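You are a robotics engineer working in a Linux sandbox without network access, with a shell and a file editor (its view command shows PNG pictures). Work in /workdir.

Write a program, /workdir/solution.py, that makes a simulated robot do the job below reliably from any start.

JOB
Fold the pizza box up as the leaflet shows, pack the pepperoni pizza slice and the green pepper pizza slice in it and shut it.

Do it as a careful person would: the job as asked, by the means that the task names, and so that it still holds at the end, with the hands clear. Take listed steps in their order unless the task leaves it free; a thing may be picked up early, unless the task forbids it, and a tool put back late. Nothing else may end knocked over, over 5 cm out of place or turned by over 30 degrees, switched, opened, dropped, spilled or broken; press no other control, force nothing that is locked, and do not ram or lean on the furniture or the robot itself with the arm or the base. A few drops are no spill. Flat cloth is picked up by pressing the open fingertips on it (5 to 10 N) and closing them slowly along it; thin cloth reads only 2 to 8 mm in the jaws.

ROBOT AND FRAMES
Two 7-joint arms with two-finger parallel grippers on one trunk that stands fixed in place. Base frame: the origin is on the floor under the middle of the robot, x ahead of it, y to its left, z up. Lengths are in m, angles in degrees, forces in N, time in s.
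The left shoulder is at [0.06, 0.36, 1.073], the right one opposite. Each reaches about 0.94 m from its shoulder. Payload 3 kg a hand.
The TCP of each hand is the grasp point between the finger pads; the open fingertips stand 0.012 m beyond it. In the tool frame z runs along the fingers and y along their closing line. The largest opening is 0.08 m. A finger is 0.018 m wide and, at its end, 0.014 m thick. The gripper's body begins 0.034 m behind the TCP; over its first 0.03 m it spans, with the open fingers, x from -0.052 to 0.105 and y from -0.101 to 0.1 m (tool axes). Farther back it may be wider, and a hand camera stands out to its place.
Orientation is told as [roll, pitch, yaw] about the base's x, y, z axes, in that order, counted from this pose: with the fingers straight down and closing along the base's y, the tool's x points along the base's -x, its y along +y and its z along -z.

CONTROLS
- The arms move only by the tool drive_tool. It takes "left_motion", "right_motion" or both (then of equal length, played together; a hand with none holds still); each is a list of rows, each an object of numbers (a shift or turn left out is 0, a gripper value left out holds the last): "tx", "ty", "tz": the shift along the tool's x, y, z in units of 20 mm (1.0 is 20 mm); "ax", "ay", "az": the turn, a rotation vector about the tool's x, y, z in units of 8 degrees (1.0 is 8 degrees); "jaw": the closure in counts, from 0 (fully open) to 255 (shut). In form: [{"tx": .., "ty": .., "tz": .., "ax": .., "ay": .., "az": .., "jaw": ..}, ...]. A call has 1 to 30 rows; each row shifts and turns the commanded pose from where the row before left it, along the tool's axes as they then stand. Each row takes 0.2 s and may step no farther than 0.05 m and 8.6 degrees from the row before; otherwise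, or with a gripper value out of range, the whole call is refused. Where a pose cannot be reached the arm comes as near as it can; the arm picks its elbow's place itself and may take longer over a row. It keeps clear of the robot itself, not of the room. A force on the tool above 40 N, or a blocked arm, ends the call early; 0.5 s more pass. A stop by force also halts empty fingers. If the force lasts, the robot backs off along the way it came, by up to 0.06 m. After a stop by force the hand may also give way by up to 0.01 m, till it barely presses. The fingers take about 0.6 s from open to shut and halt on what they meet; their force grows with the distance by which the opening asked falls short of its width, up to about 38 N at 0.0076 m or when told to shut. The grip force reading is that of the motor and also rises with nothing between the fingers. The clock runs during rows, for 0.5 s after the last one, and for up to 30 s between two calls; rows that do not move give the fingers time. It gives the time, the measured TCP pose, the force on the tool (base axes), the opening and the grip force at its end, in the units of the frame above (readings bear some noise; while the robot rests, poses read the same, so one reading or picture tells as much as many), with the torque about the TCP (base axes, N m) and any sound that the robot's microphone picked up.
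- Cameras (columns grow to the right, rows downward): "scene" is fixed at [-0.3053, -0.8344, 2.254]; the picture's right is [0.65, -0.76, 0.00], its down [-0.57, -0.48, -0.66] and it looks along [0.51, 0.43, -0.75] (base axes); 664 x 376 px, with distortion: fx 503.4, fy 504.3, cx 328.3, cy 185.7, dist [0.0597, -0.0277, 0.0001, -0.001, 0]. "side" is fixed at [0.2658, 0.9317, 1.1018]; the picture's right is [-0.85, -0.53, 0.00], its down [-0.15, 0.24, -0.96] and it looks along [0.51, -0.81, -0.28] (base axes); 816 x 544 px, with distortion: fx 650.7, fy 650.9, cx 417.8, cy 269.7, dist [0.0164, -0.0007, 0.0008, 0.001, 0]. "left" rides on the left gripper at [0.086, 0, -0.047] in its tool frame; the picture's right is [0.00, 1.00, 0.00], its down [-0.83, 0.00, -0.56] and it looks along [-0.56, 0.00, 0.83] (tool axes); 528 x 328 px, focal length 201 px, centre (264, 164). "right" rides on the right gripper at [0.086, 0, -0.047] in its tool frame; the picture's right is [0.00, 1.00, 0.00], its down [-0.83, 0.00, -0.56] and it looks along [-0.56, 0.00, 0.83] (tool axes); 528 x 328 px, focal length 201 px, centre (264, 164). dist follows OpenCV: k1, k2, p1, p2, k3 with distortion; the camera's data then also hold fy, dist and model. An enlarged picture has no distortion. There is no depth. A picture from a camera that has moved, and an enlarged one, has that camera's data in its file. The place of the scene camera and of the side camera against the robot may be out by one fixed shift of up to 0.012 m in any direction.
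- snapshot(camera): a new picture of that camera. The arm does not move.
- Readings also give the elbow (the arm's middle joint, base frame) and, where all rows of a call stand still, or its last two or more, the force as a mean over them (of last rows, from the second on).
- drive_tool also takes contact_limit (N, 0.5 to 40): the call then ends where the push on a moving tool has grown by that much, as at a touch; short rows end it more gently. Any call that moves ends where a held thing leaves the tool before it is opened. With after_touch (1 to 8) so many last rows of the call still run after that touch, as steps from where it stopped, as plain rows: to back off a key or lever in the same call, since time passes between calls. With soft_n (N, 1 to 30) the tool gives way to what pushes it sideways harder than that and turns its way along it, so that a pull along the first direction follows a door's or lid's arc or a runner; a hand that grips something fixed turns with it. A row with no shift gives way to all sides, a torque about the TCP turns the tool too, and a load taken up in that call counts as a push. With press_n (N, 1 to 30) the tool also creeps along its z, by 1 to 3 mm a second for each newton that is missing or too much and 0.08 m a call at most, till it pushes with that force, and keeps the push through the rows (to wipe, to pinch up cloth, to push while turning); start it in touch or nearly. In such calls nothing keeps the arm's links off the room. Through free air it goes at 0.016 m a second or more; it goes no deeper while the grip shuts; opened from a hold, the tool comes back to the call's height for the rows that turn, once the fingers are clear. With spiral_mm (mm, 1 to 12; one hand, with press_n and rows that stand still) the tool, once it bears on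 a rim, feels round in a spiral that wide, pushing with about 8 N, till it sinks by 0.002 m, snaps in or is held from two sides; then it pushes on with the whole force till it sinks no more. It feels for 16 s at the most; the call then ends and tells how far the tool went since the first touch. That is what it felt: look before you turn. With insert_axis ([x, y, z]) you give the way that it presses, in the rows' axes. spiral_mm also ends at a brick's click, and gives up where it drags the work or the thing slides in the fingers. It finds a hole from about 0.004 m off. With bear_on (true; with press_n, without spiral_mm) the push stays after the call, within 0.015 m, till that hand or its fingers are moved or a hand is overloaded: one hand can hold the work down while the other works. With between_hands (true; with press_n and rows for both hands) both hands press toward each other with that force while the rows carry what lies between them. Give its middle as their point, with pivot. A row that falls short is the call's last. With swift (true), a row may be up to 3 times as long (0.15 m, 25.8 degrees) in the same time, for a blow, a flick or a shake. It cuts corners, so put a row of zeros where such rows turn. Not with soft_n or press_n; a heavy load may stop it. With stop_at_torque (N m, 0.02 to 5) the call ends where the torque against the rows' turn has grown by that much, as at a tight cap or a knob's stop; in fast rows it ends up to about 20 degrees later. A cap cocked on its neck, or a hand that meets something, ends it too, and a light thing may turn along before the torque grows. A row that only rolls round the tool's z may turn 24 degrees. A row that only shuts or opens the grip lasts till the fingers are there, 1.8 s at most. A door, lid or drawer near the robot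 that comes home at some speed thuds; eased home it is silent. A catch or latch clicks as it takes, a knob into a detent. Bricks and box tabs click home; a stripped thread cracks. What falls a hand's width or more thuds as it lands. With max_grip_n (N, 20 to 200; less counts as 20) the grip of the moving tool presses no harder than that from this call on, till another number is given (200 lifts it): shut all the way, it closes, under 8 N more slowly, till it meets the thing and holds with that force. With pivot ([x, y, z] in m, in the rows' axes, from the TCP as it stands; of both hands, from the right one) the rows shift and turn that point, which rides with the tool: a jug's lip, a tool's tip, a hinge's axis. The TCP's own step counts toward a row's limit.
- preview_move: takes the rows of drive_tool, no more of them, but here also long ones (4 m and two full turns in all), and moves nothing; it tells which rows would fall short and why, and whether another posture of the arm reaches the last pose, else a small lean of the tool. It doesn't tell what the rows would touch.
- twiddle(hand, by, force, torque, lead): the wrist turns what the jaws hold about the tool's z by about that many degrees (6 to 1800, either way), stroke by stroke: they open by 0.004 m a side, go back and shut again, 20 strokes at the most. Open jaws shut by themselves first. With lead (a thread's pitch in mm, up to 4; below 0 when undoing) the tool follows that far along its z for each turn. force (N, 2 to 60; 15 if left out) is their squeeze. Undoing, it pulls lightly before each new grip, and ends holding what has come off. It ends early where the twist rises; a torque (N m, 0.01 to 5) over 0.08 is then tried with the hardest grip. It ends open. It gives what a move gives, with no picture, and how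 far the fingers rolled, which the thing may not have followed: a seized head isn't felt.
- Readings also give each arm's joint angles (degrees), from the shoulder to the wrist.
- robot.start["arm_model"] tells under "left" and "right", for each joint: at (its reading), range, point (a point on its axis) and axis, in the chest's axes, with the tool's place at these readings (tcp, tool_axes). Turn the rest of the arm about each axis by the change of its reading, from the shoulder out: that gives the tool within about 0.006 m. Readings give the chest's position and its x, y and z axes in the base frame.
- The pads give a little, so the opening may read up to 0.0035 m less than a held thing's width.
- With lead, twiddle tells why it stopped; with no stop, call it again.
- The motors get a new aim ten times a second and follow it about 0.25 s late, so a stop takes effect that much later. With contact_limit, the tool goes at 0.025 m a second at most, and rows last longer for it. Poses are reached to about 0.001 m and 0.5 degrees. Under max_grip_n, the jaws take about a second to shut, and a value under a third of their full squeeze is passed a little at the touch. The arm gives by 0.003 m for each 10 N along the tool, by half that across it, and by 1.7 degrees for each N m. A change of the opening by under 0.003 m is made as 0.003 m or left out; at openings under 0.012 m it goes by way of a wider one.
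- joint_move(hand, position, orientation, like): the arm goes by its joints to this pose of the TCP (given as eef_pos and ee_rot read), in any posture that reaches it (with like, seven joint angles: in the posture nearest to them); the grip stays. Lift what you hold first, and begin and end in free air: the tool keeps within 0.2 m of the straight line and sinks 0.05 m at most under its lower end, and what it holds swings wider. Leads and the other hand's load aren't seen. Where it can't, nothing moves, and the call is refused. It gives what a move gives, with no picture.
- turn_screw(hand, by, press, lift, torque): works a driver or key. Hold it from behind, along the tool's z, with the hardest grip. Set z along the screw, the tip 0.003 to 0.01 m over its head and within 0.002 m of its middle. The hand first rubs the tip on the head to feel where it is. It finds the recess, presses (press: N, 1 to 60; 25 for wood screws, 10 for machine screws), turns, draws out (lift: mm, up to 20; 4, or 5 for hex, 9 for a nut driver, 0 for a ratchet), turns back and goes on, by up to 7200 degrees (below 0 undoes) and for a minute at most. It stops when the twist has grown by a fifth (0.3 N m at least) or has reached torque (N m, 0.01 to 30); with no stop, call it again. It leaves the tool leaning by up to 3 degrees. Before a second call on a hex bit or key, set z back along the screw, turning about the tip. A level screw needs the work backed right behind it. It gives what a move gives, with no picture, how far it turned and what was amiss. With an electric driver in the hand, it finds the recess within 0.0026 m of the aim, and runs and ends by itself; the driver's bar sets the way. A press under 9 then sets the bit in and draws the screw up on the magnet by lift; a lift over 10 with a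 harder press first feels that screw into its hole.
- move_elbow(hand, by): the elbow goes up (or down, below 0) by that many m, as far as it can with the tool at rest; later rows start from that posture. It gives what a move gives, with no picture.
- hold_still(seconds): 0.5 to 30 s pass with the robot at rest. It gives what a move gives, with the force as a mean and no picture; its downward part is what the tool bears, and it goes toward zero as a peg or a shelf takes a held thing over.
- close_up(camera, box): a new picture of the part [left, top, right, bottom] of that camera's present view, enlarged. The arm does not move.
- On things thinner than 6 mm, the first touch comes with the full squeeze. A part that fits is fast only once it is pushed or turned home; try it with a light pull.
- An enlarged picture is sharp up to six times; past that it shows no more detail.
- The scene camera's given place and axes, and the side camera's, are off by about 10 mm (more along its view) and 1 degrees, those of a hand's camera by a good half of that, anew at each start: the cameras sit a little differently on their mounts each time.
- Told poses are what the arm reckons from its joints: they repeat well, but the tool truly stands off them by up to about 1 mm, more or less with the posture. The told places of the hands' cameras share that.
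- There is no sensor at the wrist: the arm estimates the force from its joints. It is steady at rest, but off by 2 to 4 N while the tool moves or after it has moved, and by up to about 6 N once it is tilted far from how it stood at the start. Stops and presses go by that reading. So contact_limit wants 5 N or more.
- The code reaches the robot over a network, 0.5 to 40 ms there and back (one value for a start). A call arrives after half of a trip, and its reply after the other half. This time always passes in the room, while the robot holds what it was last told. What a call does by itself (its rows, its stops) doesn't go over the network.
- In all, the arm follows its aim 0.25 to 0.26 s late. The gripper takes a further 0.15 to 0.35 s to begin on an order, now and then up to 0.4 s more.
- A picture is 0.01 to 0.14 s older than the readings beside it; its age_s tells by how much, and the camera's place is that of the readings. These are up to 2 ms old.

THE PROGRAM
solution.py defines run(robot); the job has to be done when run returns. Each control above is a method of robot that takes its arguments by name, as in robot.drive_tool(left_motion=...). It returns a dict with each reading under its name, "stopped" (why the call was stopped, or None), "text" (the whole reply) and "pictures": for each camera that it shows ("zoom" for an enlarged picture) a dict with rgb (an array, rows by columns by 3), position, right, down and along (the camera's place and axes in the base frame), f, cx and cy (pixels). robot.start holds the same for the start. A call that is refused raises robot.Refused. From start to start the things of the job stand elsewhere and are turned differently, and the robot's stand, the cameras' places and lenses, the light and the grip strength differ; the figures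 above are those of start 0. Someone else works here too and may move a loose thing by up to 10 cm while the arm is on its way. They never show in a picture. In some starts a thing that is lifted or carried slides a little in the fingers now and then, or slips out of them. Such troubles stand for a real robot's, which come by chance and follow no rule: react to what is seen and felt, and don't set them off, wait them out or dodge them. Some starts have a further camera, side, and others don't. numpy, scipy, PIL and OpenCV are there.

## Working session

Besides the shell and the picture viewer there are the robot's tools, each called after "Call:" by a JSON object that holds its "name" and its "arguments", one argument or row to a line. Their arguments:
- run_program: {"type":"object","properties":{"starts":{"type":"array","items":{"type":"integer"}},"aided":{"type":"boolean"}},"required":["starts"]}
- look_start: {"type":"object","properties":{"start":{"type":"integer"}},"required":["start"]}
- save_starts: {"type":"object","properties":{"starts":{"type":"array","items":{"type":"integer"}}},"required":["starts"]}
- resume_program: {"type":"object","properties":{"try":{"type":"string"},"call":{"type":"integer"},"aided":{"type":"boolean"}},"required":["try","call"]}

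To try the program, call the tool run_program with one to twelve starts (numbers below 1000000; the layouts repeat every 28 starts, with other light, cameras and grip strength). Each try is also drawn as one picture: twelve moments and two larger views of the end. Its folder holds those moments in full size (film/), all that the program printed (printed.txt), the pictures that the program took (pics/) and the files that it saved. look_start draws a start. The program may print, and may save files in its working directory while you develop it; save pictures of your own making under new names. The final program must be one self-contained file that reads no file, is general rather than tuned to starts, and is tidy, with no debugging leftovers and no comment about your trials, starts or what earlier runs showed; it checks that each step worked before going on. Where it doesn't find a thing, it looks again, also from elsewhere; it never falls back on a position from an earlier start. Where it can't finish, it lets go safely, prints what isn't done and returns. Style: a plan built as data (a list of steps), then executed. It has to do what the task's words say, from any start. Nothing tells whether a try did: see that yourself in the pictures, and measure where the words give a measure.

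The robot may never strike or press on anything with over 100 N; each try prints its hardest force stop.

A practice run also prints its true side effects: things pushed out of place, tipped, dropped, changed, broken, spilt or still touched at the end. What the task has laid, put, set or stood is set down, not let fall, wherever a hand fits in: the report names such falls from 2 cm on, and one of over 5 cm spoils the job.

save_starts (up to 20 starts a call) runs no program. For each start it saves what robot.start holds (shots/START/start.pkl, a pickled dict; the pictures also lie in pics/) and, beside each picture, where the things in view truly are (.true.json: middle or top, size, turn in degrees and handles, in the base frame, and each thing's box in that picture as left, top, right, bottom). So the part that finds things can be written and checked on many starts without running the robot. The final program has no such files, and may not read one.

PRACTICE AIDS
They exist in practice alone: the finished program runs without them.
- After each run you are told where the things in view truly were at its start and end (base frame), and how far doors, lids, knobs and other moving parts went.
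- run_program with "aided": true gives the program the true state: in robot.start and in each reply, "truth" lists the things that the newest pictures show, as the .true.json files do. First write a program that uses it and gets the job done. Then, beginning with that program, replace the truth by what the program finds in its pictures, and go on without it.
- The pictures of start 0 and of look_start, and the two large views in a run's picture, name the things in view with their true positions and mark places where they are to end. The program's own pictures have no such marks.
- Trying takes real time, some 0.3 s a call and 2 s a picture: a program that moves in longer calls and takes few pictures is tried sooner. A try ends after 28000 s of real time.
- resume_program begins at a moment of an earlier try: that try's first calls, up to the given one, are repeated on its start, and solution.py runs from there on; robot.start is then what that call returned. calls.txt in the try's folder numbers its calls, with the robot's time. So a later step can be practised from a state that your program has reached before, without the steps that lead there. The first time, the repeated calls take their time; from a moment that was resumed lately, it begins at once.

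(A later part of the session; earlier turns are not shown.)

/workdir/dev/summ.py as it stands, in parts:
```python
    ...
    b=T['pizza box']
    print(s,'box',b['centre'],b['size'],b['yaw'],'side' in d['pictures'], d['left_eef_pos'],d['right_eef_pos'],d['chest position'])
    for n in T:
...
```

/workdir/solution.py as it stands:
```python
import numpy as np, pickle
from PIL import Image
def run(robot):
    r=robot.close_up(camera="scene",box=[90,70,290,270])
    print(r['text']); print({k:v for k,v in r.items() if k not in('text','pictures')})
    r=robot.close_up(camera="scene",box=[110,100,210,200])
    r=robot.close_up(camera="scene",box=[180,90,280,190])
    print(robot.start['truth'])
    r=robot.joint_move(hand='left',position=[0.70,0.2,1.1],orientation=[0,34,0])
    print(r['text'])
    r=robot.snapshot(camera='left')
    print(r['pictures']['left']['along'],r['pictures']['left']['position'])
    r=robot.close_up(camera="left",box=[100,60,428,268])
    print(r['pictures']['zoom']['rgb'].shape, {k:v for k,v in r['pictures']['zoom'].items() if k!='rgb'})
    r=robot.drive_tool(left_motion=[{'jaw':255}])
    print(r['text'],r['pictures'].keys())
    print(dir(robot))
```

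Call:
{"name": "run_program", "arguments": {
  "starts": [1],
  "aided": true
}}

```text
start 1: the program crashed; ended at 0 s after 4 calls; force stops 0; side effects: none; picture: runs/003_start1/film.png
truly, at the start (base frame, m): pizza box middle [0.642, 0.087, 0.741], turned -3.0 degrees; pepperoni pizza slice middle [0.618, -0.292, 0.761], turned -115.0 degrees; pizza box inside top [0.642, 0.088, 0.743], turned -3.0 degrees; green pepper pizza slice middle [0.759, -0.367, 0.761], turned -120.0 degrees; pizza box left back ear middle [0.532, 0.212, 0.741], turned to 0.0 degrees (shut 90.0, open 0.0); pizza box back wall middle [0.648, 0.207, 0.741], turned to -0.0 degrees (shut 90.0, open 0.0); pizza box left side middle [0.526, 0.092, 0.741], turned to 0.0 degrees (shut 90.0, open 0.0); pizza box left lid wing middle [0.548, 0.331, 0.741], turned to 0.0 degrees (shut 90.0, open 0.0); pizza box lid middle [0.653, 0.323, 0.741], turned to 0.0 degrees (shut 90.0, open 0.0); pizza box right back ear middle [0.763, 0.201, 0.741], turned to 0.0 degrees (shut 90.0, open 0.0); pizza box right side middle [0.757, 0.081, 0.741], turned to 0.0 degrees (shut 90.0, open 0.0); pizza box left front ear middle [0.521, -0.03, 0.741], turned to -0.0 degrees (shut 90.0, open 0.0); serving board middle [0.688, -0.329, 0.746], turned -118.0 degrees; pizza box front wall middle [0.636, -0.034, 0.741], turned to -0.0 degrees (shut 90.0, open 0.0); pizza box wall top middle [0.635, -0.061, 0.741], turned to -0.0 degrees (shut 90.0, open 0.0); pizza box right lid wing middle [0.759, 0.321, 0.741], turned to 0.0 degrees (shut 90.0, open 0.0)
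truly, at the end (base frame, m): pizza box middle [0.642, 0.087, 0.741], turned -3.0 degrees; pepperoni pizza slice middle [0.618, -0.292, 0.761], turned -115.0 degrees; pizza box inside top [0.642, 0.088, 0.743], turned -3.0 degrees; green pepper pizza slice middle [0.759, -0.367, 0.761], turned -120.0 degrees; pizza box left back ear middle [0.532, 0.212, 0.741], turned to 0.0 degrees (shut 90.0, open 0.0); pizza box back wall middle [0.648, 0.207, 0.741], turned to -0.0 degrees (shut 90.0, open 0.0); pizza box left side middle [0.526, 0.092, 0.741], turned to 0.0 degrees (shut 90.0, open 0.0); pizza box left lid wing middle [0.548, 0.331, 0.741], turned to 0.0 degrees (shut 90.0, open 0.0); pizza box lid middle [0.653, 0.323, 0.741], turned to 0.0 degrees (shut 90.0, open 0.0); pizza box right back ear middle [0.763, 0.201, 0.741], turned to 0.0 degrees (shut 90.0, open 0.0); pizza box right side middle [0.757, 0.081, 0.741], turned to 0.0 degrees (shut 90.0, open 0.0); pizza box left front ear middle [0.521, -0.03, 0.741], turned to -0.0 degrees (shut 90.0, open 0.0); serving board middle [0.688, -0.329, 0.746], turned -118.0 degrees; pizza box front wall middle [0.636, -0.034, 0.741], turned to -0.0 degrees (shut 90.0, open 0.0); pizza box wall top middle [0.635, -0.061, 0.741], turned to -0.0 degrees (shut 90.0, open 0.0); pizza box right lid wing middle [0.759, 0.321, 0.741], turned to 0.0 degrees (shut 90.0, open 0.0)
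truly, parts that move: pizza box left back ear turns from 90 (shut) to 0 (open) degrees: 0 at the start, 0 to 0 on the way, 0 at the end; pizza box back wall turns from 90 (shut) to 0 (open) degrees: -0 at the start, -0 to -0 on the way, -0 at the end; pizza box left side turns from 90 (shut) to 0 (open) degrees: 0 at the start, 0 to 0 on the way, 0 at the end; pizza box left lid wing turns from 90 (shut) to 0 (open) degrees: 0 at the start, 0 to 0 on the way, 0 at the end; pizza box lid turns from 90 (shut) to 0 (open) degrees: 0 at the start, 0 to 0 on the way, 0 at the end; pizza box right back ear turns from 90 (shut) to 0 (open) degrees: 0 at the start, 0 to 0 on the way, 0 at the end; pizza box right side turns from 90 (shut) to 0 (open) degrees: 0 at the start, 0 to 0 on the way, 0 at the end; pizza box left front ear turns from 90 (shut) to 0 (open) degrees: -0 at the start, -0 to -0 on the way, -0 at the end
26, 0.092, 0.741], 'moves': 'turns', 'axis': [0.05, 1.0, 0.0], 'pivot': [0.551, 0.091, 0.741], 'now': 0.0, 'shut_open': [90.0, 0.0]}, {'name': 'pizza box left lid wing', 'centre': [0.548, 0.331, 0.741], 'handles': [[0.535, 0.342, 0.741]], 'moves': 'turns', 'axis': [0.05, 1.0, 0.0], 'pivot': [0.566, 0.327, 0.741], 'now': 0.0, 'shut_open': [90.0, 0.0]}, {'name': 'pizza box lid', 'centre': [0.653, 0.323, 0.741], 'moves': 'turns', 'axis': [1.0, -0.05, 0.0], 'pivot': [0.649, 0.231, 0.741], 'now': 0.0, 'shut_open': [90.0, 0.0]}, {'name': 'pizza box right back ear', 'centre': [0.763, 0.201, 0.741], 'handles': [[0.76, 0.222, 0.741]], 'moves': 'turns', 'axis': [1.0, -0.05, 0.0], 'pivot': [0.763, 0.174, 0.741], 'now': 0.0, 'shut_open': [90.0, 0.0]}, {'name': 'pizza box right side', 'centre': [0.757, 0.081, 0.741], 'moves': 'turns', 'axis': [-0.05, -1.0, 0.0], 'pivot':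 [0.733, 0.082, 0.741], 'now': 0.0, 'shut_open': [90.0, 0.0]}, {'name': 'pizza box left front ear', 'centre': [0.521, -0.03, 0.741], 'handles': [[0.529, -0.053, 0.741]], 'moves': 'turns', 'axis': [-1.0, 0.05, 0.0], 'pivot': [0.521, -0.001, 0.741], 'now': -0.0, 'shut_open': [90.0, 0.0]}, {'name': 'serving board', 'centre': [0.688, -0.329, 0.746], 'size': [0.1, 0.33, 0.012], 'yaw': -118.0, 'tilt': 0, 'foot_top_z': [0.74, 0.752]}, {'name': 'pizza box front wall', 'centre': [0.636, -0.034, 0.741], 'moves': 'turns', 'axis': [-1.0, 0.05, 0.0], 'pivot': [0.637, -0.01, 0.741], 'now': -0.0, 'shut_open': [90.0, 0.0]}, {'name': 'pizza box wall top', 'centre': [0.635, -0.061, 0.741], 'moves': 'turns', 'axis': [-1.0, 0.05, 0.0], 'pivot': [0.635, -0.058, 0.741], 'now': -0.0, 'shut_open': [90.0, 0.0]}, {'name': 'pizza box right lid wing', 'centre': [0.759, 0.321, 0.741], 'handles': [[0.773, 0.331, 0.741]], 'moves': 'turns', 'axis': [-0.05, -1.0, 0.0], 'pivot': [0.74, 0.318, 0.741], 'now': 0.0, 'shut_open': [90.0, 0.0]}]
Traceback (most recent call last):
  File "solution.py", line 9, in run
    r=robot.joint_move(hand='left',position=[0.70,0.2,1.1],orientation=[0,34,0])
Refused: it found no way there; nothing moved
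```

```bash
cd /workdir; ls -R runs/003_start1; cat runs/003_start1/calls.txt; head -c 1500 runs/003_start1/printed.txt; for f in runs/003_start1/pics/*zoom*.json; do cat $f; echo; done; python3 -c "
from PIL import Image
import glob
for f in sorted(glob.glob('runs/003_start1/pics/*.png')): print(f,Image.open(f).size)"
```

```text
runs/003_start1:
calls.txt
film
film.png
pics
printed.txt
solution.py

runs/003_start1/film:
00_0s.png
01_0s.png
02_0s.png
03_0s.png
04_0s.png
05_0s.png
06_0s.png
07_0s.png
08_0s.png
09_0s.png
10_0s.png
11_0s.png

runs/003_start1/pics:
000_left.json
000_left.png
000_right.json
000_right.png
000_scene.json
000_scene.png
000_side.json
000_side.png
001_zoom.json
001_zoom.png
002_zoom.json
002_zoom.png
003_zoom.json
003_zoom.png
1 0.0 s close_up
2 0.1 s close_up
3 0.1 s close_up
1.89 times; it has an f, cx and cy of its own
{'stopped': None, '1.89 times; it has an f, cx and cy of its own': '', 'truth': [{'name': 'pizza box', 'centre': [0.642, 0.087, 0.741], 'size': [0.183, 0.193, 0.003], 'yaw': -3.0, 'tilt': 0, 'foot_top_z': [0.74, 0.743]}, {'name': 'pepperoni pizza slice', 'centre': [0.618, -0.292, 0.761], 'size': [0.054, 0.13, 0.018], 'yaw': -115.0, 'tilt': 0, 'foot_top_z': [0.752, 0.77]}, {'name': 'pizza box inside', 'top': [0.642, 0.088, 0.743], 'size': [0.156, 0.156], 'yaw': -3.0}, {'name': 'green pepper pizza slice', 'centre': [0.759, -0.367, 0.761], 'size': [0.054, 0.13, 0.018], 'yaw': -120.0, 'tilt': 0, 'foot_top_z': [0.752, 0.77]}, {'name': 'pizza box left back ear', 'centre': [0.532, 0.212, 0.741], 'handles': [[0.543, 0.232, 0.741]], 'moves': 'turns', 'axis': [1.0, -0.05, 0.0], 'pivot': [0.53, 0.185, 0.741], 'now': 0.0, 'shut_open': [90.0, 0.0]}, {'name': 'pizza box back wall', 'centre': [0.648, 0.207, 0.741], 'moves': 'turns', 'axis':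 [1.0, -0.05, 0.0], 'pivot': [0.647, 0.183, 0.741], 'now': -0.0, 'shut_open': [90.0, 0.0]}, {'name': 'pizza box left side', 'centre': [0.526, 0.092, 0.741], 'moves': 'turns', 'axis': [0.05, 1.0, 0.0], 'pivot': [0.551, 0.091, 0.741], 'now': 0.0, 'shut_open': [90.0, 0.0]}, {'name': 'pizza box left lid wing', 'centre': [0.548, 0.331, 0.741], 'handles': [[0.535, 0.342, 0.741]], 'moves': 'turns', 'axis': [0.05, 1.0, 0.0], 'pivot': [0.566, 0.327, 0.741], 'now': 0.0, 'shut_open': [90.0, 0.0]}, {'name': 'pizza box lid{"position": [0.0656, 0.9403, 1.5569], "right": [-0.8193, -0.5734, 0.0], "down": [-0.3264, 0.4664, -0.8221], "along": [0.4714, -0.6735, -0.5693], "f": 952.3, "cx": 590.4, "cy": 217.7, "age_s": 0.108}
{"position": [0.0656, 0.9403, 1.5569], "right": [-0.8193, -0.5734, 0.0], "down": [-0.3264, 0.4664, -0.8221], "along": [0.4714, -0.6735, -0.5693], "f": 1909.4, "cx": 964.3, "cy": 322.7, "age_s": 0.104}
{"position": [0.0656, 0.9403, 1.5569], "right": [-0.8193, -0.5734, 0.0], "down": [-0.3264, 0.4664, -0.8221], "along": [0.4714, -0.6735, -0.5693], "f": 1904.8, "cx": 701.9, "cy": 360.4, "age_s": 0.101}
runs/003_start1/pics/000_left.png (528, 328)
runs/003_start1/pics/000_right.png (528, 328)
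runs/003_start1/pics/000_scene.png (664, 376)
runs/003_start1/pics/000_side.png (816, 544)
runs/003_start1/pics/001_zoom.png (664, 377)
runs/003_start1/pics/002_zoom.png (664, 377)
runs/003_start1/pics/003_zoom.png (664, 377)
```

```bash
cd /workdir; python3 -c "
from PIL import Image
W=Image.new('RGB',(664*2,377))
W.paste(Image.open('runs/003_start1/pics/002_zoom.png'),(0,0));W.paste(Image.open('runs/003_start1/pics/003_zoom.png'),(664,0));W.save('dev/a.png')"
```

```text
(no output)
```

View /workdir/dev/a.png

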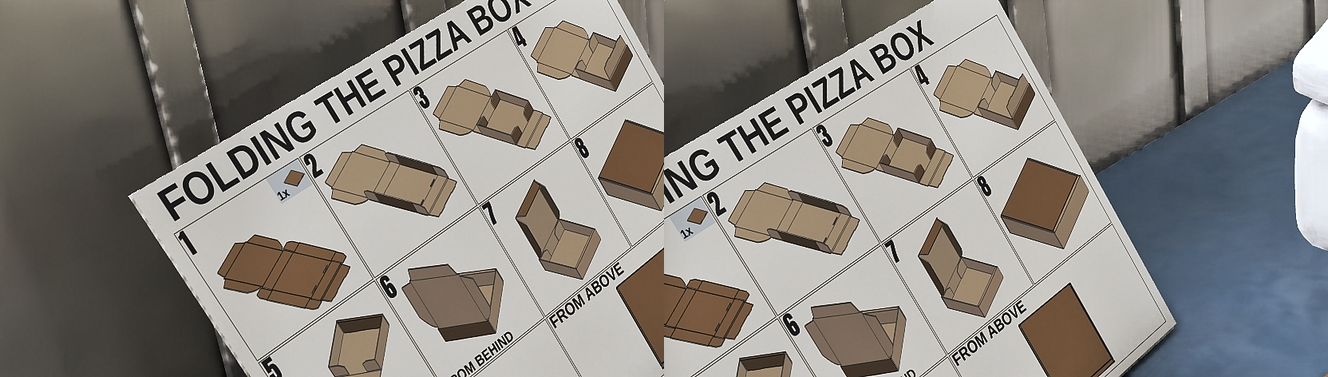

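View /workdir/runs/003_start1/film.png

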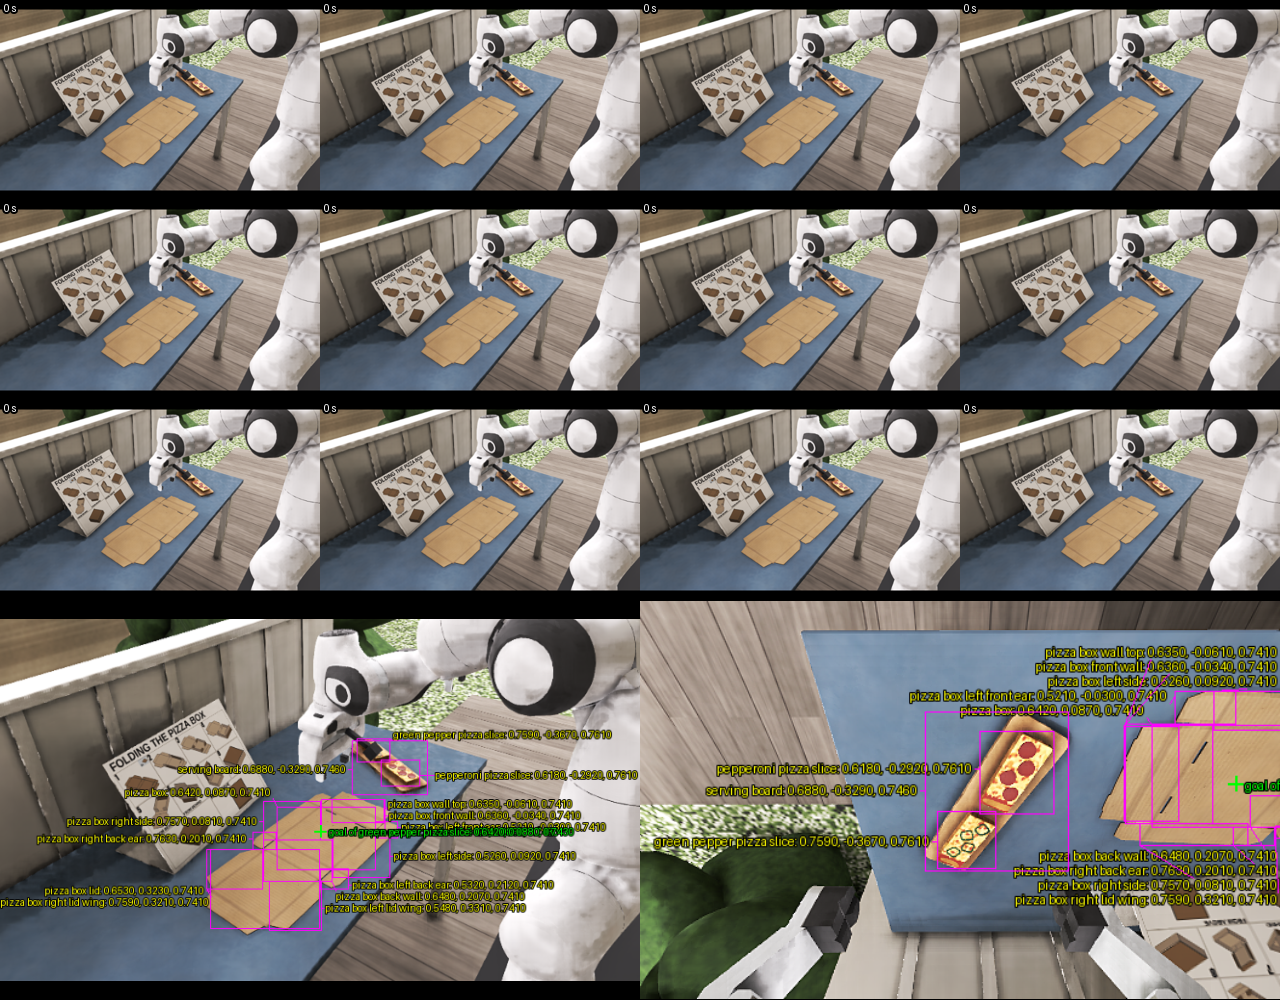

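```bash
cd /workdir; cat > dev/lib0.py <<'E'
import numpy as np, pickle, time, json
import cv2
from PIL import Image
from scipy.spatial.transform import Rotation as Rot
R0=np.diag([-1.,1.,-1.])
def rpy2R(a): return Rot.from_euler('xyz',a,degrees=True).as_matrix()@R0
def R2rpy(R): return Rot.from_matrix(R@R0).as_euler('xyz',degrees=True)
def rot(ax,deg):
    ax=np.array(ax,float); return Rot.from_rotvec(ax/np.linalg.norm(ax)*np.radians(deg)).as_matrix()
def V(*a): return np.array(a,float)
def jaw(w): return float(np.clip(255*(1-w/0.08),0,255))
class Bot:
    def __init__(s,robot):
        s.r=robot; s.last=robot.start; s.T={}; s.cmd={}; s.n=0
        s.take(robot.start)
        if 'left_eef_pos' not in robot.start: s.take(robot.hold_still(seconds=0.5))
        for h in('left','right'): s.cmd[h]=s.pose(h)
    def take(s,r):
        if 'left_eef_pos' in r: s.last=r
        for t in r.get('truth',[]) or []: s.T[t['name'].replace('pizza box ','')]=t
        return r
    def pose(s,h): return np.array(s.last[h+'_eef_pos'],float),rpy2R(s.last[h+'_ee_rot'])
    def F(s,h): return np.array(s.last[h+'_wrist_force'])
    def rows(s,h,wps):
        p,R=s.cmd[h]; out=[]
        for w in wps:
            q,Q=w[0],w[1]
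            t=R.T@(q-p)/0.02; a=np.degrees(Rot.from_matrix(R.T@Q).as_rotvec())/8
            row=dict(tx=t[0],ty=t[1],tz=t[2],ax=a[0],ay=a[1],az=a[2])
            row={k:round(float(v),5) for k,v in row.items()}
            if len(w)>2 and w[2] is not None: row['jaw']=jaw(w[2])
            out.append(row); p,R=q,Q
        return out
    def interp(s,a,b,step=0.04,ang=8,n=None):
        rv=Rot.from_matrix(a[1].T@b[1]).as_rotvec()
        if n is None: n=max(1,int(np.ceil(np.linalg.norm(b[0]-a[0])/step)),int(np.ceil(np.degrees(np.linalg.norm(rv))/ang)))
        j=b[2] if len(b)>2 else None
        return [(a[0]+(b[0]-a[0])*k/n,a[1]@Rot.from_rotvec(rv*k/n).as_matrix(),j) for k in range(1,n+1)]
    def play(s,paths,**kw):
        n=max(len(v) for v in paths.values())
        paths={h:list(v)+[v[-1]]*(n-len(v)) for h,v in paths.items()}
        for i in range(0,n,30):
            args={h+'_motion':s.rows(h,v[i:i+30]) for h,v in paths.items()}
            r=s.take(s.r.drive_tool(**args,**kw))
            for h,v in paths.items(): s.cmd[h]=tuple(v[i:i+30][-1][:2])
            if r['stopped']:
                print('STOP',r['stopped'])
                for h in paths: s.cmd[h]=s.pose(h)
                break
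        return r
    def path(s,h,*targets,step=0.04,ang=8):
        a=s.cmd[h]; out=[]
        for t in targets:
            t=(np.array(t[0],float),a[1] if t[1] is None else t[1],t[2] if len(t)>2 else None)
            out+=s.interp(a,t,step,ang); a=t
        return out
    def go(s,h,p,R=None,w=None,step=0.04,ang=8,**kw):
        return s.play({h:s.path(h,(p,R,w),step=step,ang=ang)},**kw)
    def zoom(s,cam,P,rad,pic):
        P=np.array(P); d=P-pic['position']; z=d@pic['along']
        u=pic['cx']+pic['f']*(d@pic['right'])/z; v=pic['cy']+pic['f']*(d@pic['down'])/z; r=pic['f']*rad/z
        H,W=pic['rgb'].shape[:2]; ru=r*W/H
        return s.take(s.r.close_up(camera=cam,box=[int(max(0,u-ru)),int(max(0,v-r)),int(min(W,u+ru)),int(min(H,v+r))]))['pictures']['zoom']
    def st(s,h,tag=''):
        p,R=s.pose(h)
        print(tag,h,'p',p,'err',np.round((p-s.cmd[h][0])*1000,1),'rot',s.last[h+'_ee_rot'],'F',s.last[h+'_wrist_force'],'w',s.last[h+'_grip_width'],s.last[h+'_grip_force'],'t',s.last['clock'])
    def angles(s,tag=''):
        print(tag,'box',s.T['pizza box']['centre'],s.T['pizza box']['yaw'],s.T['pizza box']['tilt'],{k:t['now'] for k,t in s.T.items() if 'now' in t and abs(t['now'])>0.5})
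E
cat > dev/mk.sh <<'E'
#!/bin/bash
cd /workdir; cat "$@" > solution.py; python3 -m py_compile solution.py
E
chmod +x dev/mk.sh
cat > dev/e1.py <<'E'
def run(robot):
    b=Bot(robot)
    t0=time.time()
    r=b.go('left',V(0.50,0.1,1.0),rpy2R([0,25,0]))
    print(r['text'],r['pictures'].keys(),time.time()-t0)
    for y in (0.0,0.17,0.35):
        r=b.go('left',V(0.58,y,0.95),rpy2R([0,30,0])); b.st('left')
        r=b.take(robot.snapshot(camera='left'))
        b.take(robot.close_up(camera='left',box=[132,40,396,204]))
    r=b.go('left',V(0.58,0.2,0.95),rpy2R([0,0,0]),0.08)
    b.take(robot.snapshot(camera='side'))
    sd=robot.start['pictures']['side']
    for yaw in (0,45,90):
        r=b.go('left',V(0.58,0.2,0.85),rpy2R([0,0,yaw]),0.04)
        b.zoom('side',V(0.58,0.2,0.88),0.07,sd)
    print(json.dumps(b.T))
    print([a for a in dir(robot) if a[0]!='_'])
E
dev/mk.sh dev/lib0.py dev/e1.py
```

```text
(no output)
```

Call:
{"name": "run_program", "arguments": {
  "starts": [1],
  "aided": true
}}

```text
start 1: the program ran to its end; ended at 12 s after 18 calls; force stops 0; side effects: none; picture: runs/004_start1/film.png
truly, at the start (base frame, m): pizza box middle [0.642, 0.087, 0.741], turned -3.0 degrees; pepperoni pizza slice middle [0.618, -0.292, 0.761], turned -115.0 degrees; pizza box inside top [0.642, 0.088, 0.743], turned -3.0 degrees; green pepper pizza slice middle [0.759, -0.367, 0.761], turned -120.0 degrees; pizza box left back ear middle [0.532, 0.212, 0.741], turned to 0.0 degrees (shut 90.0, open 0.0); pizza box back wall middle [0.648, 0.207, 0.741], turned to -0.0 degrees (shut 90.0, open 0.0); pizza box left side middle [0.526, 0.092, 0.741], turned to 0.0 degrees (shut 90.0, open 0.0); pizza box left lid wing middle [0.548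, 0.331, 0.741], turned to 0.0 degrees (shut 90.0, open 0.0); pizza box lid middle [0.653, 0.323, 0.741], turned to 0.0 degrees (shut 90.0, open 0.0); pizza box right back ear middle [0.763, 0.201, 0.741], turned to 0.0 degrees (shut 90.0, open 0.0); pizza box right side middle [0.757, 0.081, 0.741], turned to 0.0 degrees (shut 90.0, open 0.0); pizza box left front ear middle [0.521, -0.03, 0.741], turned to -0.0 degrees (shut 90.0, open 0.0); serving board middle [0.688, -0.329, 0.746], turned -118.0 degrees; pizza box front wall middle [0.636, -0.034, 0.741], turned to -0.0 degrees (shut 90.0, open 0.0); pizza box wall top middle [0.635, -0.061, 0.741], turned to -0.0 degrees (shut 90.0, open 0.0); pizza box right lid wing middle [0.759, 0.321, 0.741], turned to 0.0 degrees (shut 90.0, open 0.0)
truly, at the end (base frame, m): pizza box middle [0.642, 0.087, 0.741], turned -3.0 degrees; pepperoni pizza slice middle [0.618, -0.292, 0.761], turned -115.0 degrees; pizza box inside top [0.642, 0.088, 0.743], turned -3.0 degrees; green pepper pizza slice middle [0.759, -0.367, 0.761], turned -120.0 degrees; pizza box left back ear middle [0.532, 0.212, 0.741], turned to 0.0 degrees (shut 90.0, open 0.0); pizza box back wall middle [0.648, 0.207, 0.741], turned to -0.0 degrees (shut 90.0, open 0.0); pizza box left side middle [0.526, 0.092, 0.741], turned to 0.0 degrees (shut 90.0, open 0.0); pizza box left lid wing middle [0.548, 0.331, 0.741], turned to 0.0 degrees (shut 90.0, open 0.0); pizza box lid middle [0.653, 0.323, 0.741], turned to 0.0 degrees (shut 90.0, open 0.0); pizza box right back ear middle [0.763, 0.201, 0.741], turned to 0.0 degrees (shut 90.0, open 0.0); pizza box right side middle [0.757, 0.081, 0.741], turned to 0.0 degrees (shut 90.0, open 0.0); pizza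 box right lid wing middle [0.759, 0.321, 0.741], turned to 0.0 degrees (shut 90.0, open 0.0); pizza box left front ear middle [0.521, -0.03, 0.741], turned to -0.0 degrees (shut 90.0, open 0.0); pizza box front wall middle [0.636, -0.034, 0.741], turned to -0.0 degrees (shut 90.0, open 0.0); pizza box lid flap middle [0.659, 0.433, 0.741], turned to 0.0 degrees (shut 90.0, open 0.0); pizza box wall top middle [0.635, -0.061, 0.741], turned to -0.0 degrees (shut 90.0, open 0.0)
truly, parts that move: pizza box left back ear turns from 90 (shut) to 0 (open) degrees: 0 at the start, 0 to 0 on the way, 0 at the end; pizza box back wall turns from 90 (shut) to 0 (open) degrees: -0 at the start, -0 to -0 on the way, -0 at the end; pizza box left side turns from 90 (shut) to 0 (open) degrees: 0 at the start, 0 to 0 on the way, 0 at the end; pizza box left lid wing turns from 90 (shut) to 0 (open) degrees: 0 at the start, 0 to 0 on the way, 0 at the end; pizza box lid turns from 90 (shut) to 0 (open) degrees: 0 at the start, 0 to 0 on the way, 0 at the end; pizza box right back ear turns from 90 (shut) to 0 (open) degrees: 0 at the start, 0 to 0 on the way, 0 at the end; pizza box right side turns from 90 (shut) to 0 (open) degrees: 0 at the start, 0 to 0 on the way, 0 at the end; pizza box left front ear turns from 90 (shut) to 0 (open) degrees: -0 at the start, -0 to -0 on the way, -0 at the end
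 [0.653, 0.323, 0.741], "moves": "turns", "axis": [1.0, -0.05, 0.0], "pivot": [0.649, 0.231, 0.741], "now": 0.0, "shut_open": [90.0, 0.0]}, "right back ear": {"name": "pizza box right back ear", "centre": [0.763, 0.201, 0.741], "handles": [[0.76, 0.222, 0.741]], "moves": "turns", "axis": [1.0, -0.05, 0.0], "pivot": [0.763, 0.174, 0.741], "now": 0.0, "shut_open": [90.0, 0.0]}, "right side": {"name": "pizza box right side", "centre": [0.757, 0.081, 0.741], "moves": "turns", "axis": [-0.05, -1.0, 0.0], "pivot": [0.733, 0.082, 0.741], "now": 0.0, "shut_open": [90.0, 0.0]}, "left front ear": {"name": "pizza box left front ear", "centre": [0.521, -0.03, 0.741], "handles": [[0.529, -0.053, 0.741]], "moves": "turns", "axis": [-1.0, 0.05, 0.0], "pivot": [0.521, -0.001, 0.741], "now": -0.0, "shut_open": [90.0, 0.0]}, "serving board": {"name": "serving board", "centre": [0.688, -0.329, 0.746], "size": [0.1, 0.33, 0.012], "yaw": -118.0, "tilt": 0, "foot_top_z": [0.74, 0.752]}, "front wall": {"name": "pizza box front wall", "centre": [0.636, -0.034, 0.741], "moves": "turns", "axis": [-1.0, 0.05, 0.0], "pivot": [0.637, -0.01, 0.741], "now": -0.0, "shut_open": [90.0, 0.0]}, "wall top": {"name": "pizza box wall top", "centre": [0.635, -0.061, 0.741], "moves": "turns", "axis": [-1.0, 0.05, 0.0], "pivot": [0.635, -0.058, 0.741], "now": -0.0, "shut_open": [90.0, 0.0]}, "right lid wing": {"name": "pizza box right lid wing", "centre": [0.759, 0.321, 0.741], "handles": [[0.773, 0.331, 0.741]], "moves": "turns", "axis": [-0.05, -1.0, 0.0], "pivot": [0.74, 0.318, 0.741], "now": 0.0, "shut_open": [90.0, 0.0]}, "inner wall": {"name": "pizza box inner wall", "centre": [0.633, -0.088, 0.741], "handles": [[0.633, -0.104, 0.741]], "moves": "turns", "axis": [-1.0, 0.05, 0.0], "pivot": [0.635, -0.065,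 0.741], "now": 0.0, "shut_open": [90.0, 0.0]}, "right front ear": {"name": "pizza box right front ear", "centre": [0.751, -0.041, 0.741], "handles": [[0.746, -0.064, 0.741]], "moves": "turns", "axis": [-1.0, 0.05, 0.0], "pivot": [0.754, -0.012, 0.741], "now": -0.0, "shut_open": [90.0, 0.0]}, "lid flap": {"name": "pizza box lid flap", "centre": [0.659, 0.433, 0.741], "handles": [[0.659, 0.446, 0.741]], "moves": "turns", "axis": [1.0, -0.05, 0.0], "pivot": [0.658, 0.414, 0.741], "now": 0.0, "shut_open": [90.0, 0.0]}, "box leaflet": {"name": "box leaflet", "centre": [0.976, 0.227, 0.873], "size": [0.42, 0.193, 0.265], "yaw": -82.0, "tilt": 0, "foot_top_z": [0.74, 1.005]}}
['Refused', 'start']
```

```bash
cd /workdir; head -c 2500 runs/004_start1/printed.txt; ls runs/004_start1/pics | grep png | tr '\n' ' '; cat > dev/tile.py <<'E'
import sys
from PIL import Image
# tile.py cols width files...
cols=int(sys.argv[1]); w=int(sys.argv[2]); fs=sys.argv[3:]
ims=[Image.open(f).convert('RGB') for f in fs]
ims=[i.resize((w,int(i.size[1]*w/i.size[0])),Image.LANCZOS) for i in ims]
h=max(i.size[1] for i in ims); rows=(len(ims)+cols-1)//cols
W=Image.new('RGB',(w*cols,h*rows))
from PIL import ImageDraw
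d=ImageDraw.Draw(W)
for k,i in enumerate(ims):
    W.paste(i,(w*(k%cols),h*(k//cols))); d.text((w*(k%cols)+2,h*(k//cols)+2),fs[k].split('/')[-1][:-4],fill=(255,255,0))
W.save('/workdir/dev/a.png')
E
python3 dev/tile.py 3 528 runs/004_start1/pics/*zoom.png
```

```text
clock: 1.5
left_eef_pos: [0.4999, 0.0999, 1.0001]
left_ee_rot: [-0.3, 24.9, 0.0]
left_wrist_force: [0.4, -0.4, 0.2]
left_torque: [0.2, 0.15, -0.16]
left_grip_width: 0.08
left_grip_force: 0.0
left_joint angles: [17.3, 11.1, 9.6, 112.9, 9.7, 78.5, 23.4]
left_elbow: [0.19, 0.305, 1.3669]
right_eef_pos: [0.5203, -0.377, 1.0498]
right_ee_rot: [0.0, 0.1, 0.0]
right_wrist_force: [0.2, 1.7, -0.3]
right_torque: [-0.11, 0.08, -0.01]
right_grip_width: 0.08
right_grip_force: 0.0
right_joint angles: [-2.2, -13.5, 0.1, 136.9, 0.1, 56.7, -2.2]
right_elbow: [0.067, -0.3602, 1.4]
left joints allow a turn about the tool's z of: [230.0, -90.0]
chest position: [0.0001, -0.0001, 1.073]
chest axes: [[1.0, -0.0001, 0.0], [0.0001, 1.0, 0.0001], [0.0, -0.0001, 1.0]] dict_keys([]) 0.46239137649536133
 left p [0.5799 0.     0.9508] err [-0.1  0.   0.8] rot [0.0, 29.9, -0.1] F [0.9, -1.5, -0.3] w 0.08 0.1 t 2.8
 left p [0.5796 0.1703 0.9498] err [-0.4  0.3 -0.2] rot [-0.4, 29.9, -0.1] F [0.8, -1.9, 1.0] w 0.08 0.1 t 4.4
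 left p [0.5802 0.3499 0.9502] err [ 0.2 -0.1  0.2] rot [-0.4, 29.9, -0.1] F [0.4, -1.3, 1.1] w 0.08 0.1 t 6.0
{"pizza box": {"name": "pizza box", "centre": [0.642, 0.087, 0.741], "size": [0.183, 0.193, 0.003], "yaw": -3.0, "tilt": 0, "foot_top_z": [0.74, 0.743]}, "pepperoni pizza slice": {"name": "pepperoni pizza slice", "centre": [0.618, -0.292, 0.761], "size": [0.054, 0.13, 0.018], "yaw": -115.0, "tilt": 0, "foot_top_z": [0.752, 0.77]}, "inside": {"name": "pizza box inside", "top": [0.642, 0.088, 0.743], "size": [0.156, 0.156], "yaw": -3.0}, "green pepper pizza slice": {"name": "green pepper pizza slice", "centre": [0.759, -0.367, 0.761], "size": [0.054, 0.13, 0.018], "yaw": -120.0, "tilt": 0, "foot_top_z": [0.752, 0.77]}, "left back ear": {"name": "pizza box left back ear", "centre": [0.532, 0.212, 0.741], "handles": [[0.543, 0.232, 0.741]], "moves": "turns", "axis": [1.0, -0.05, 0.0], "pivot": [0.53, 0.185, 0.741], "now": 0.0, "shut_open": [90.0, 0.0]}, "back wall": {"name": "pizza box back wall", "centre": [0.648, 0.207, 0.741], "moves": "turns", "axis": [1.0, -0.05, 0.0], "pivot": [0.647, 0.183, 0.741], "now": -0.0, "shut_open": [90.0, 0.0]}, "left side": {"name": "pizza box left side", "centre": [0.526, 0.092, 0.741], "moves": "turns", "axis": [0.05, 1.0, 0.0], "pivot": [0.551, 0.091, 0.741], "now": 0.0, "shut_open": [90.0, 0.0]}, "left lid wing": {"name": "pizza box left lid wing", "centre": [0.548, 0.331, 0.741], "handles": [[0.535, 0.342, 0.741]], "moves": 000_left.png 000_right.png 000_scene.png 000_side.png 003_left.png 004_zoom.png 006_left.png 007_zoom.png 010_left.png 011_zoom.png 013_side.png 015_zoom.png 017_zoom.png 020_zoom.png 
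```

View /workdir/dev/a.png

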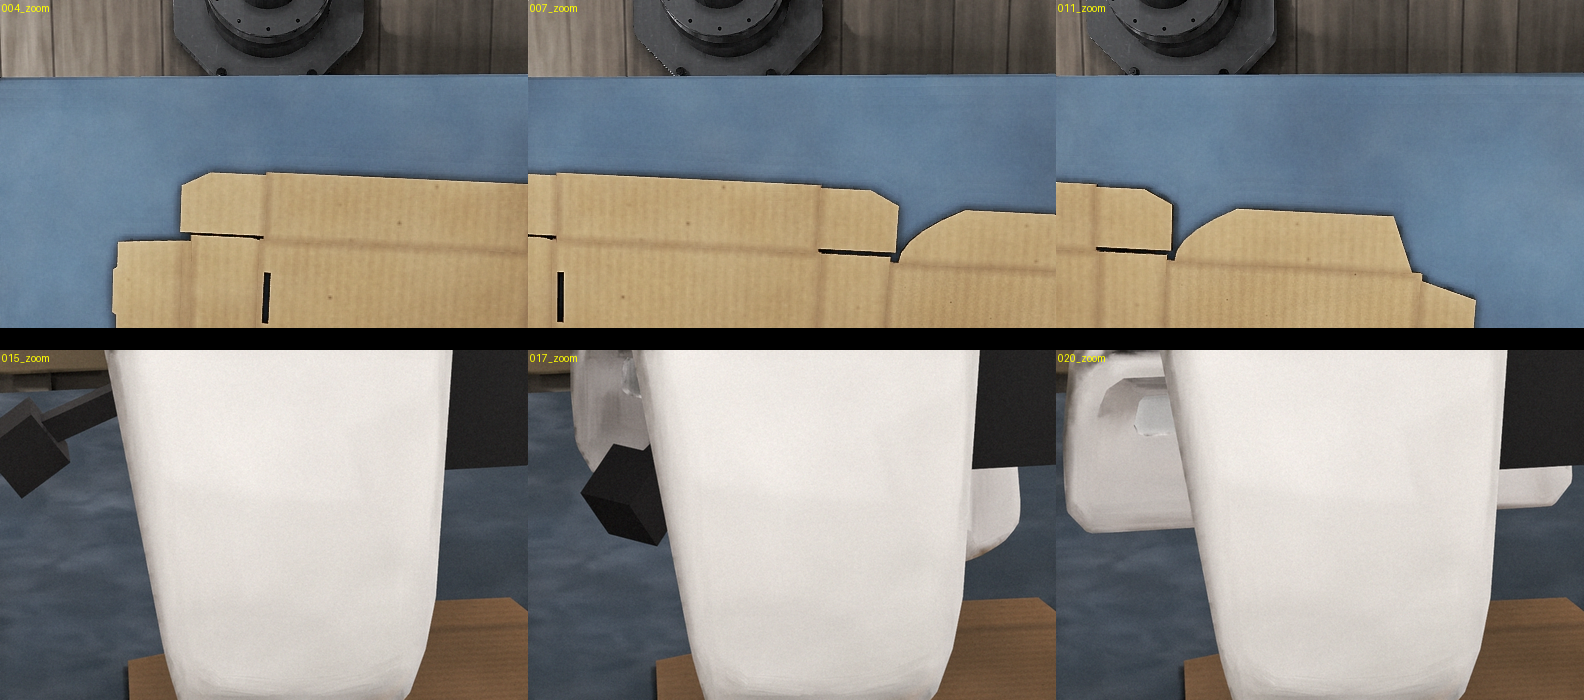

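```bash
cd /workdir; cat > dev/rect.py <<'E'
import numpy as np, json, cv2
from PIL import Image
def load(f):
    d=json.load(open(f[:-4]+'.json')); d={k:(np.array(v) if isinstance(v,list) else v) for k,v in d.items()}
    d['rgb']=np.array(Image.open(f).convert('RGB')); return d
def proj(c,P):
    d=P-c['position']; z=d@c['along']; x=d@c['right']/z; y=d@c['down']/z
    if 'dist' in c:
        k1,k2,p1,p2,k3=c['dist']; r2=x*x+y*y; k=1+k1*r2+k2*r2*r2+k3*r2**3
        x,y=x*k+2*p1*x*y+p2*(r2+2*x*x),y*k+p1*(r2+2*y*y)+2*p2*x*y
    return np.stack([c['cx']+c['f']*x,c['cy']+c.get('fy',c['f'])*y],-1)
def rectify(c,o,yaw,xr,yr,res,z=0.743):
    xs=np.arange(xr[0],xr[1],res); ys=np.arange(yr[0],yr[1],res)
    Y,X=np.meshgrid(ys,xs); a=np.radians(yaw)
    P=np.stack([o[0]+X*np.cos(a)-Y*np.sin(a),o[1]+X*np.sin(a)+Y*np.cos(a),X*0+z],-1)
    uv=proj(c,P).astype(np.float32)-0.5
    return cv2.remap(c['rgb'],uv[...,0],uv[...,1],cv2.INTER_CUBIC)
E
python3 - <<'E'
import sys; sys.path.insert(0,'/workdir/dev')
from rect import *
out=None
res=0.0004
for n in ['004_zoom','007_zoom','011_zoom','003_left','006_left','010_left']:
    c=load(f'/workdir/runs/004_start1/pics/{n}.png')
    im=rectify(c,(0.642,0.087),-3,(-0.16,0.16),(-0.22,0.40),res)
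    if out is None: out=im
    else:
        m=cv2.erode((out.sum(2)>0).astype(np.uint8),np.ones((5,5)))==0 ; out[m]=im[m]
for y in np.arange(-0.2,0.4,0.05):
    u=int(round((y+0.22)/res)); cv2.line(out,(u,0),(u,20),(255,0,0),1); cv2.putText(out,f'{y*1000:.0f}',(u+2,30),0,0.4,(255,255,255))
for x in np.arange(-0.15,0.16,0.05):
    u=int(round((x+0.16)/res)); cv2.line(out,(0,u),(20,u),(255,0,0),1); cv2.putText(out,f'{x*1000:.0f}',(22,u+4),0,0.4,(255,255,255))
Image.fromarray(out).save('/workdir/dev/a.png')
E
python3 - <<'E'
import json,glob,numpy as np
from collections import defaultdict
D=defaultdict(list)
for s in range(28):
    T={}
    for f in glob.glob(f'/workdir/shots/{s}/pics/*.true.json'):
        for t in json.load(open(f))['things']: T[t['name']]=t
    b=T['pizza box']; c=np.array(b['centre'][:2])
    if 'pizza box lid' in T:
        v=np.array(T['pizza box lid']['centre'][:2])-c; a=np.arctan2(v[1],v[0])-np.pi/2
    else: continue
    R=np.array([[np.cos(a),np.sin(a)],[-np.sin(a),np.cos(a)]])
    for n,t in T.items():
        if 'pivot' in t:
            D[n].append(np.r_[R@(np.array(t['pivot'][:2])-c),R@(np.array(t['centre'][:2])-c)])
    if 'box leaflet' in T: print(s,T['box leaflet']['centre'],T['box leaflet']['yaw'])
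for n,v in D.items(): print(n,len(v),np.round(np.mean(v,0)*1000,1),np.round(np.std(v,0)*1000,1))
E
```

```text
pizza box right side 25 [ 91.4  -0.  115.6  -0. ] [0.4 0.5 0.4 0.4]
pizza box right front ear 7 [ 116.2  -93.1  115.7 -122.1] [0.5 0.5 0.6 0.7]
pizza box right back ear 25 [116.3  93.2 115.4 120.1] [0.4 0.6 0.4 0.5]
pizza box front wall 25 [-1.000e-01 -9.660e+01 -0.000e+00 -1.207e+02] [0.4 0.5 0.4 0.5]
pizza box wall top 22 [   0.  -144.5   -0.  -148.3] [0.5 0.4 0.6 0.4]
pizza box back wall 27 [1.000e-01 9.660e+01 0.000e+00 1.207e+02] [0.4 0.4 0.3 0.5]
pizza box inner wall 17 [-1.000e-01 -1.513e+02 -0.000e+00 -1.752e+02] [0.5 0.5 0.5 0.5]
pizza box left side 27 [-9.160e+01  1.000e-01 -1.158e+02 -0.000e+00] [0.4 0.4 0.4 0.5]
pizza box left front ear 26 [-116.3  -93.2 -115.5 -122.5] [0.4 0.4 0.6 0.5]
pizza box right lid wing 17 [ 87.  236.4 105.8 239.4] [0.3 0.5 0.4 0.4]
pizza box left back ear 27 [-116.3   93.2 -115.5  120.2] [0.4 0.5 0.3 0.5]
pizza box lid 27 [-1.000e-01  1.447e+02  0.000e+00  2.363e+02] [0.4 0.5 0.  0.3]
pizza box left lid wing 26 [ -87.   236.3 -105.8  239.5] [0.4 0.4 0.4 0.4]
pizza box lid flap 9 [-0.000e+00  3.277e+02  3.000e-01  3.473e+02] [0.2 0.4 0.3 0.5]
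```

View /workdir/dev/a.png

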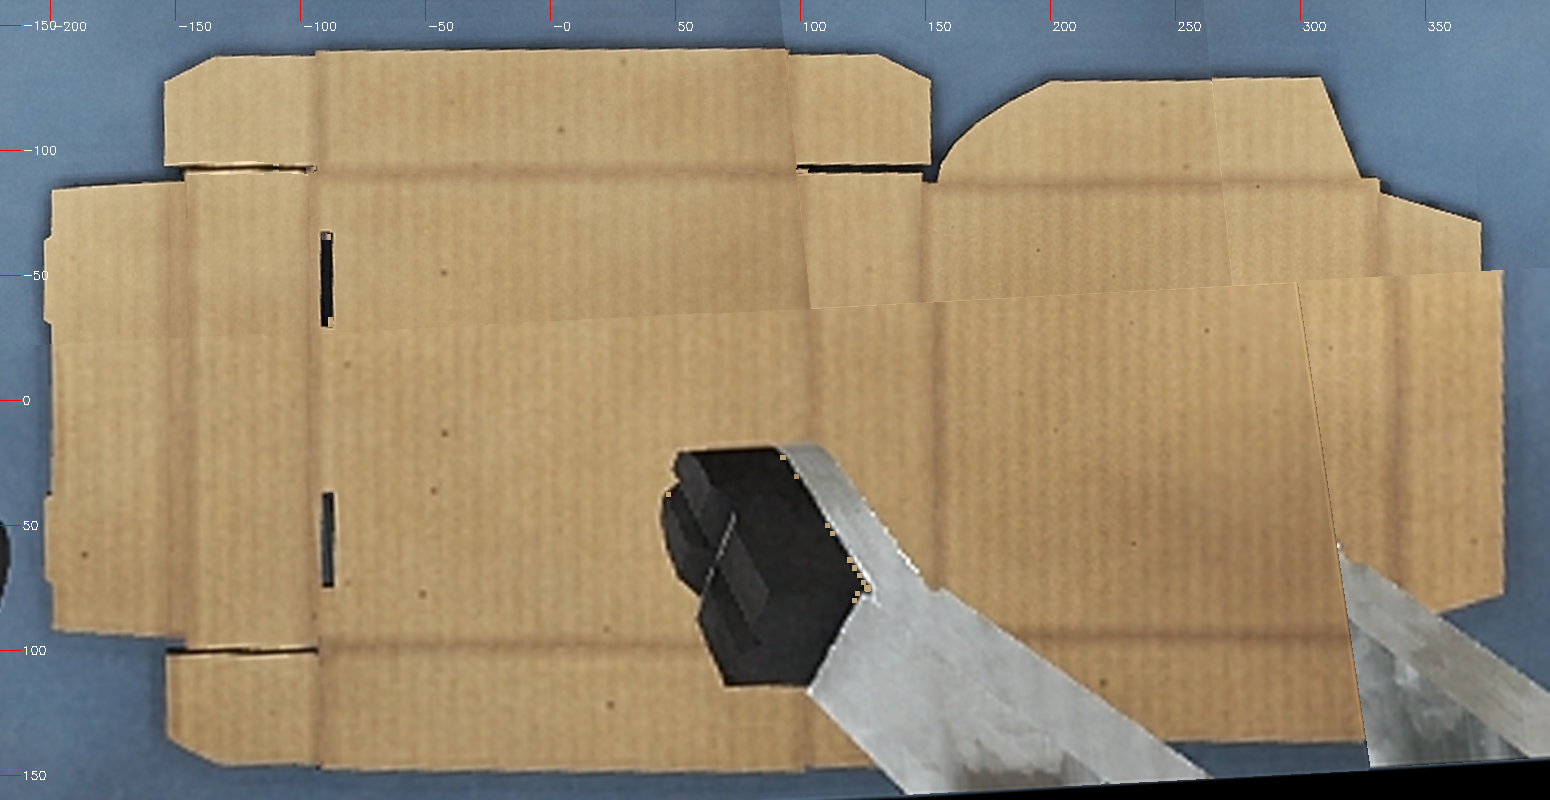

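```bash
cd /workdir; cat >> dev/lib0.py <<'E'
class Frame:
    def __init__(s,c,yaw,z=0.74):
        s.o=V(c[0],c[1],z); s.yaw=yaw; s.R=rot([0,0,1],yaw)
    def P(s,u,v,z): return s.o+s.R@V(u,v,z)/1000
    def O(s,yaw,*tilts):
        R=rot([0,0,1],yaw)@R0
        for ax,d in tilts: R=rot(ax,d)@R
        return s.R@R
    def inv(s,p): return s.R.T@(p-s.o)*1000
def tip(P,R,off):
    return P-R@V(*off)/1000
U,W,Z=V(1,0,0),V(0,1,0),V(0,0,1)
E
cat > dev/e2.py <<'E'
def run(robot):
    b=Bot(robot); sc=robot.start['pictures']['scene']
    B=Frame((0.6422,0.0872),-2.9)
    Rl=B.O(-90,(W,5))
    Rr=B.O(90,(U,25))
    b.play({'left':b.path('left',(B.P(-100,200,200),Rl,0.08)),'right':b.path('right',(B.P(0,-50,150),Rr,0.0))})
    b.st('left');b.st('right')
    b.go('right',B.P(0,-50,25))
    b.go('right',B.P(0,-50,5),contact_limit=6); b.st('right','touch')
    r=b.play({'right':[b.cmd['right']]*8},press_n=15,bear_on=True); b.st('right','press'); print(r['text'][-400:])
    b.cmd['right']=b.pose('right')
    off=(0,-40,12)
    b.go('left',tip(B.P(-146,60,15),Rl,off)); b.st('left')
    b.go('left',tip(B.P(-146,60,-5),Rl,off),contact_limit=6); b.st('left','touch')
    p,R=b.pose('left'); print('tip',B.inv(p+R@V(*off)/1000))
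    b.take(robot.hold_still(seconds=0.5)); b.st('left');
    z0=0.3
    b.go('left',tip(B.P(-146,60,z0),Rl,off)); b.st('left')
    for u in (-141,-140,-139,-138):
        b.go('left',tip(B.P(u,60,z0),Rl,off)); b.st('left',u)
    b.zoom('scene',B.P(-50,0,30),0.15,sc); b.angles()
    for th in (5,10,20,30,45):
        t=np.radians(th)
        b.go('left',tip(B.P(-91.5-46.5*np.cos(t),60,z0+46.5*np.sin(t)),Rl,off),step=0.002); b.st('left',th)
        b.zoom('scene',B.P(-50,0,30),0.15,sc); b.angles()
    b.go('left',tip(B.P(-160,60,35),Rl,off),step=0.01); b.st('left')
    b.zoom('scene',B.P(-50,0,30),0.15,sc); b.angles()
    robot.hold_still(seconds=10)
    b.zoom('scene',B.P(-50,0,30),0.15,sc); b.angles(); b.st('right')
E
dev/mk.sh dev/lib0.py dev/e2.py
```

```text
(no output)
```

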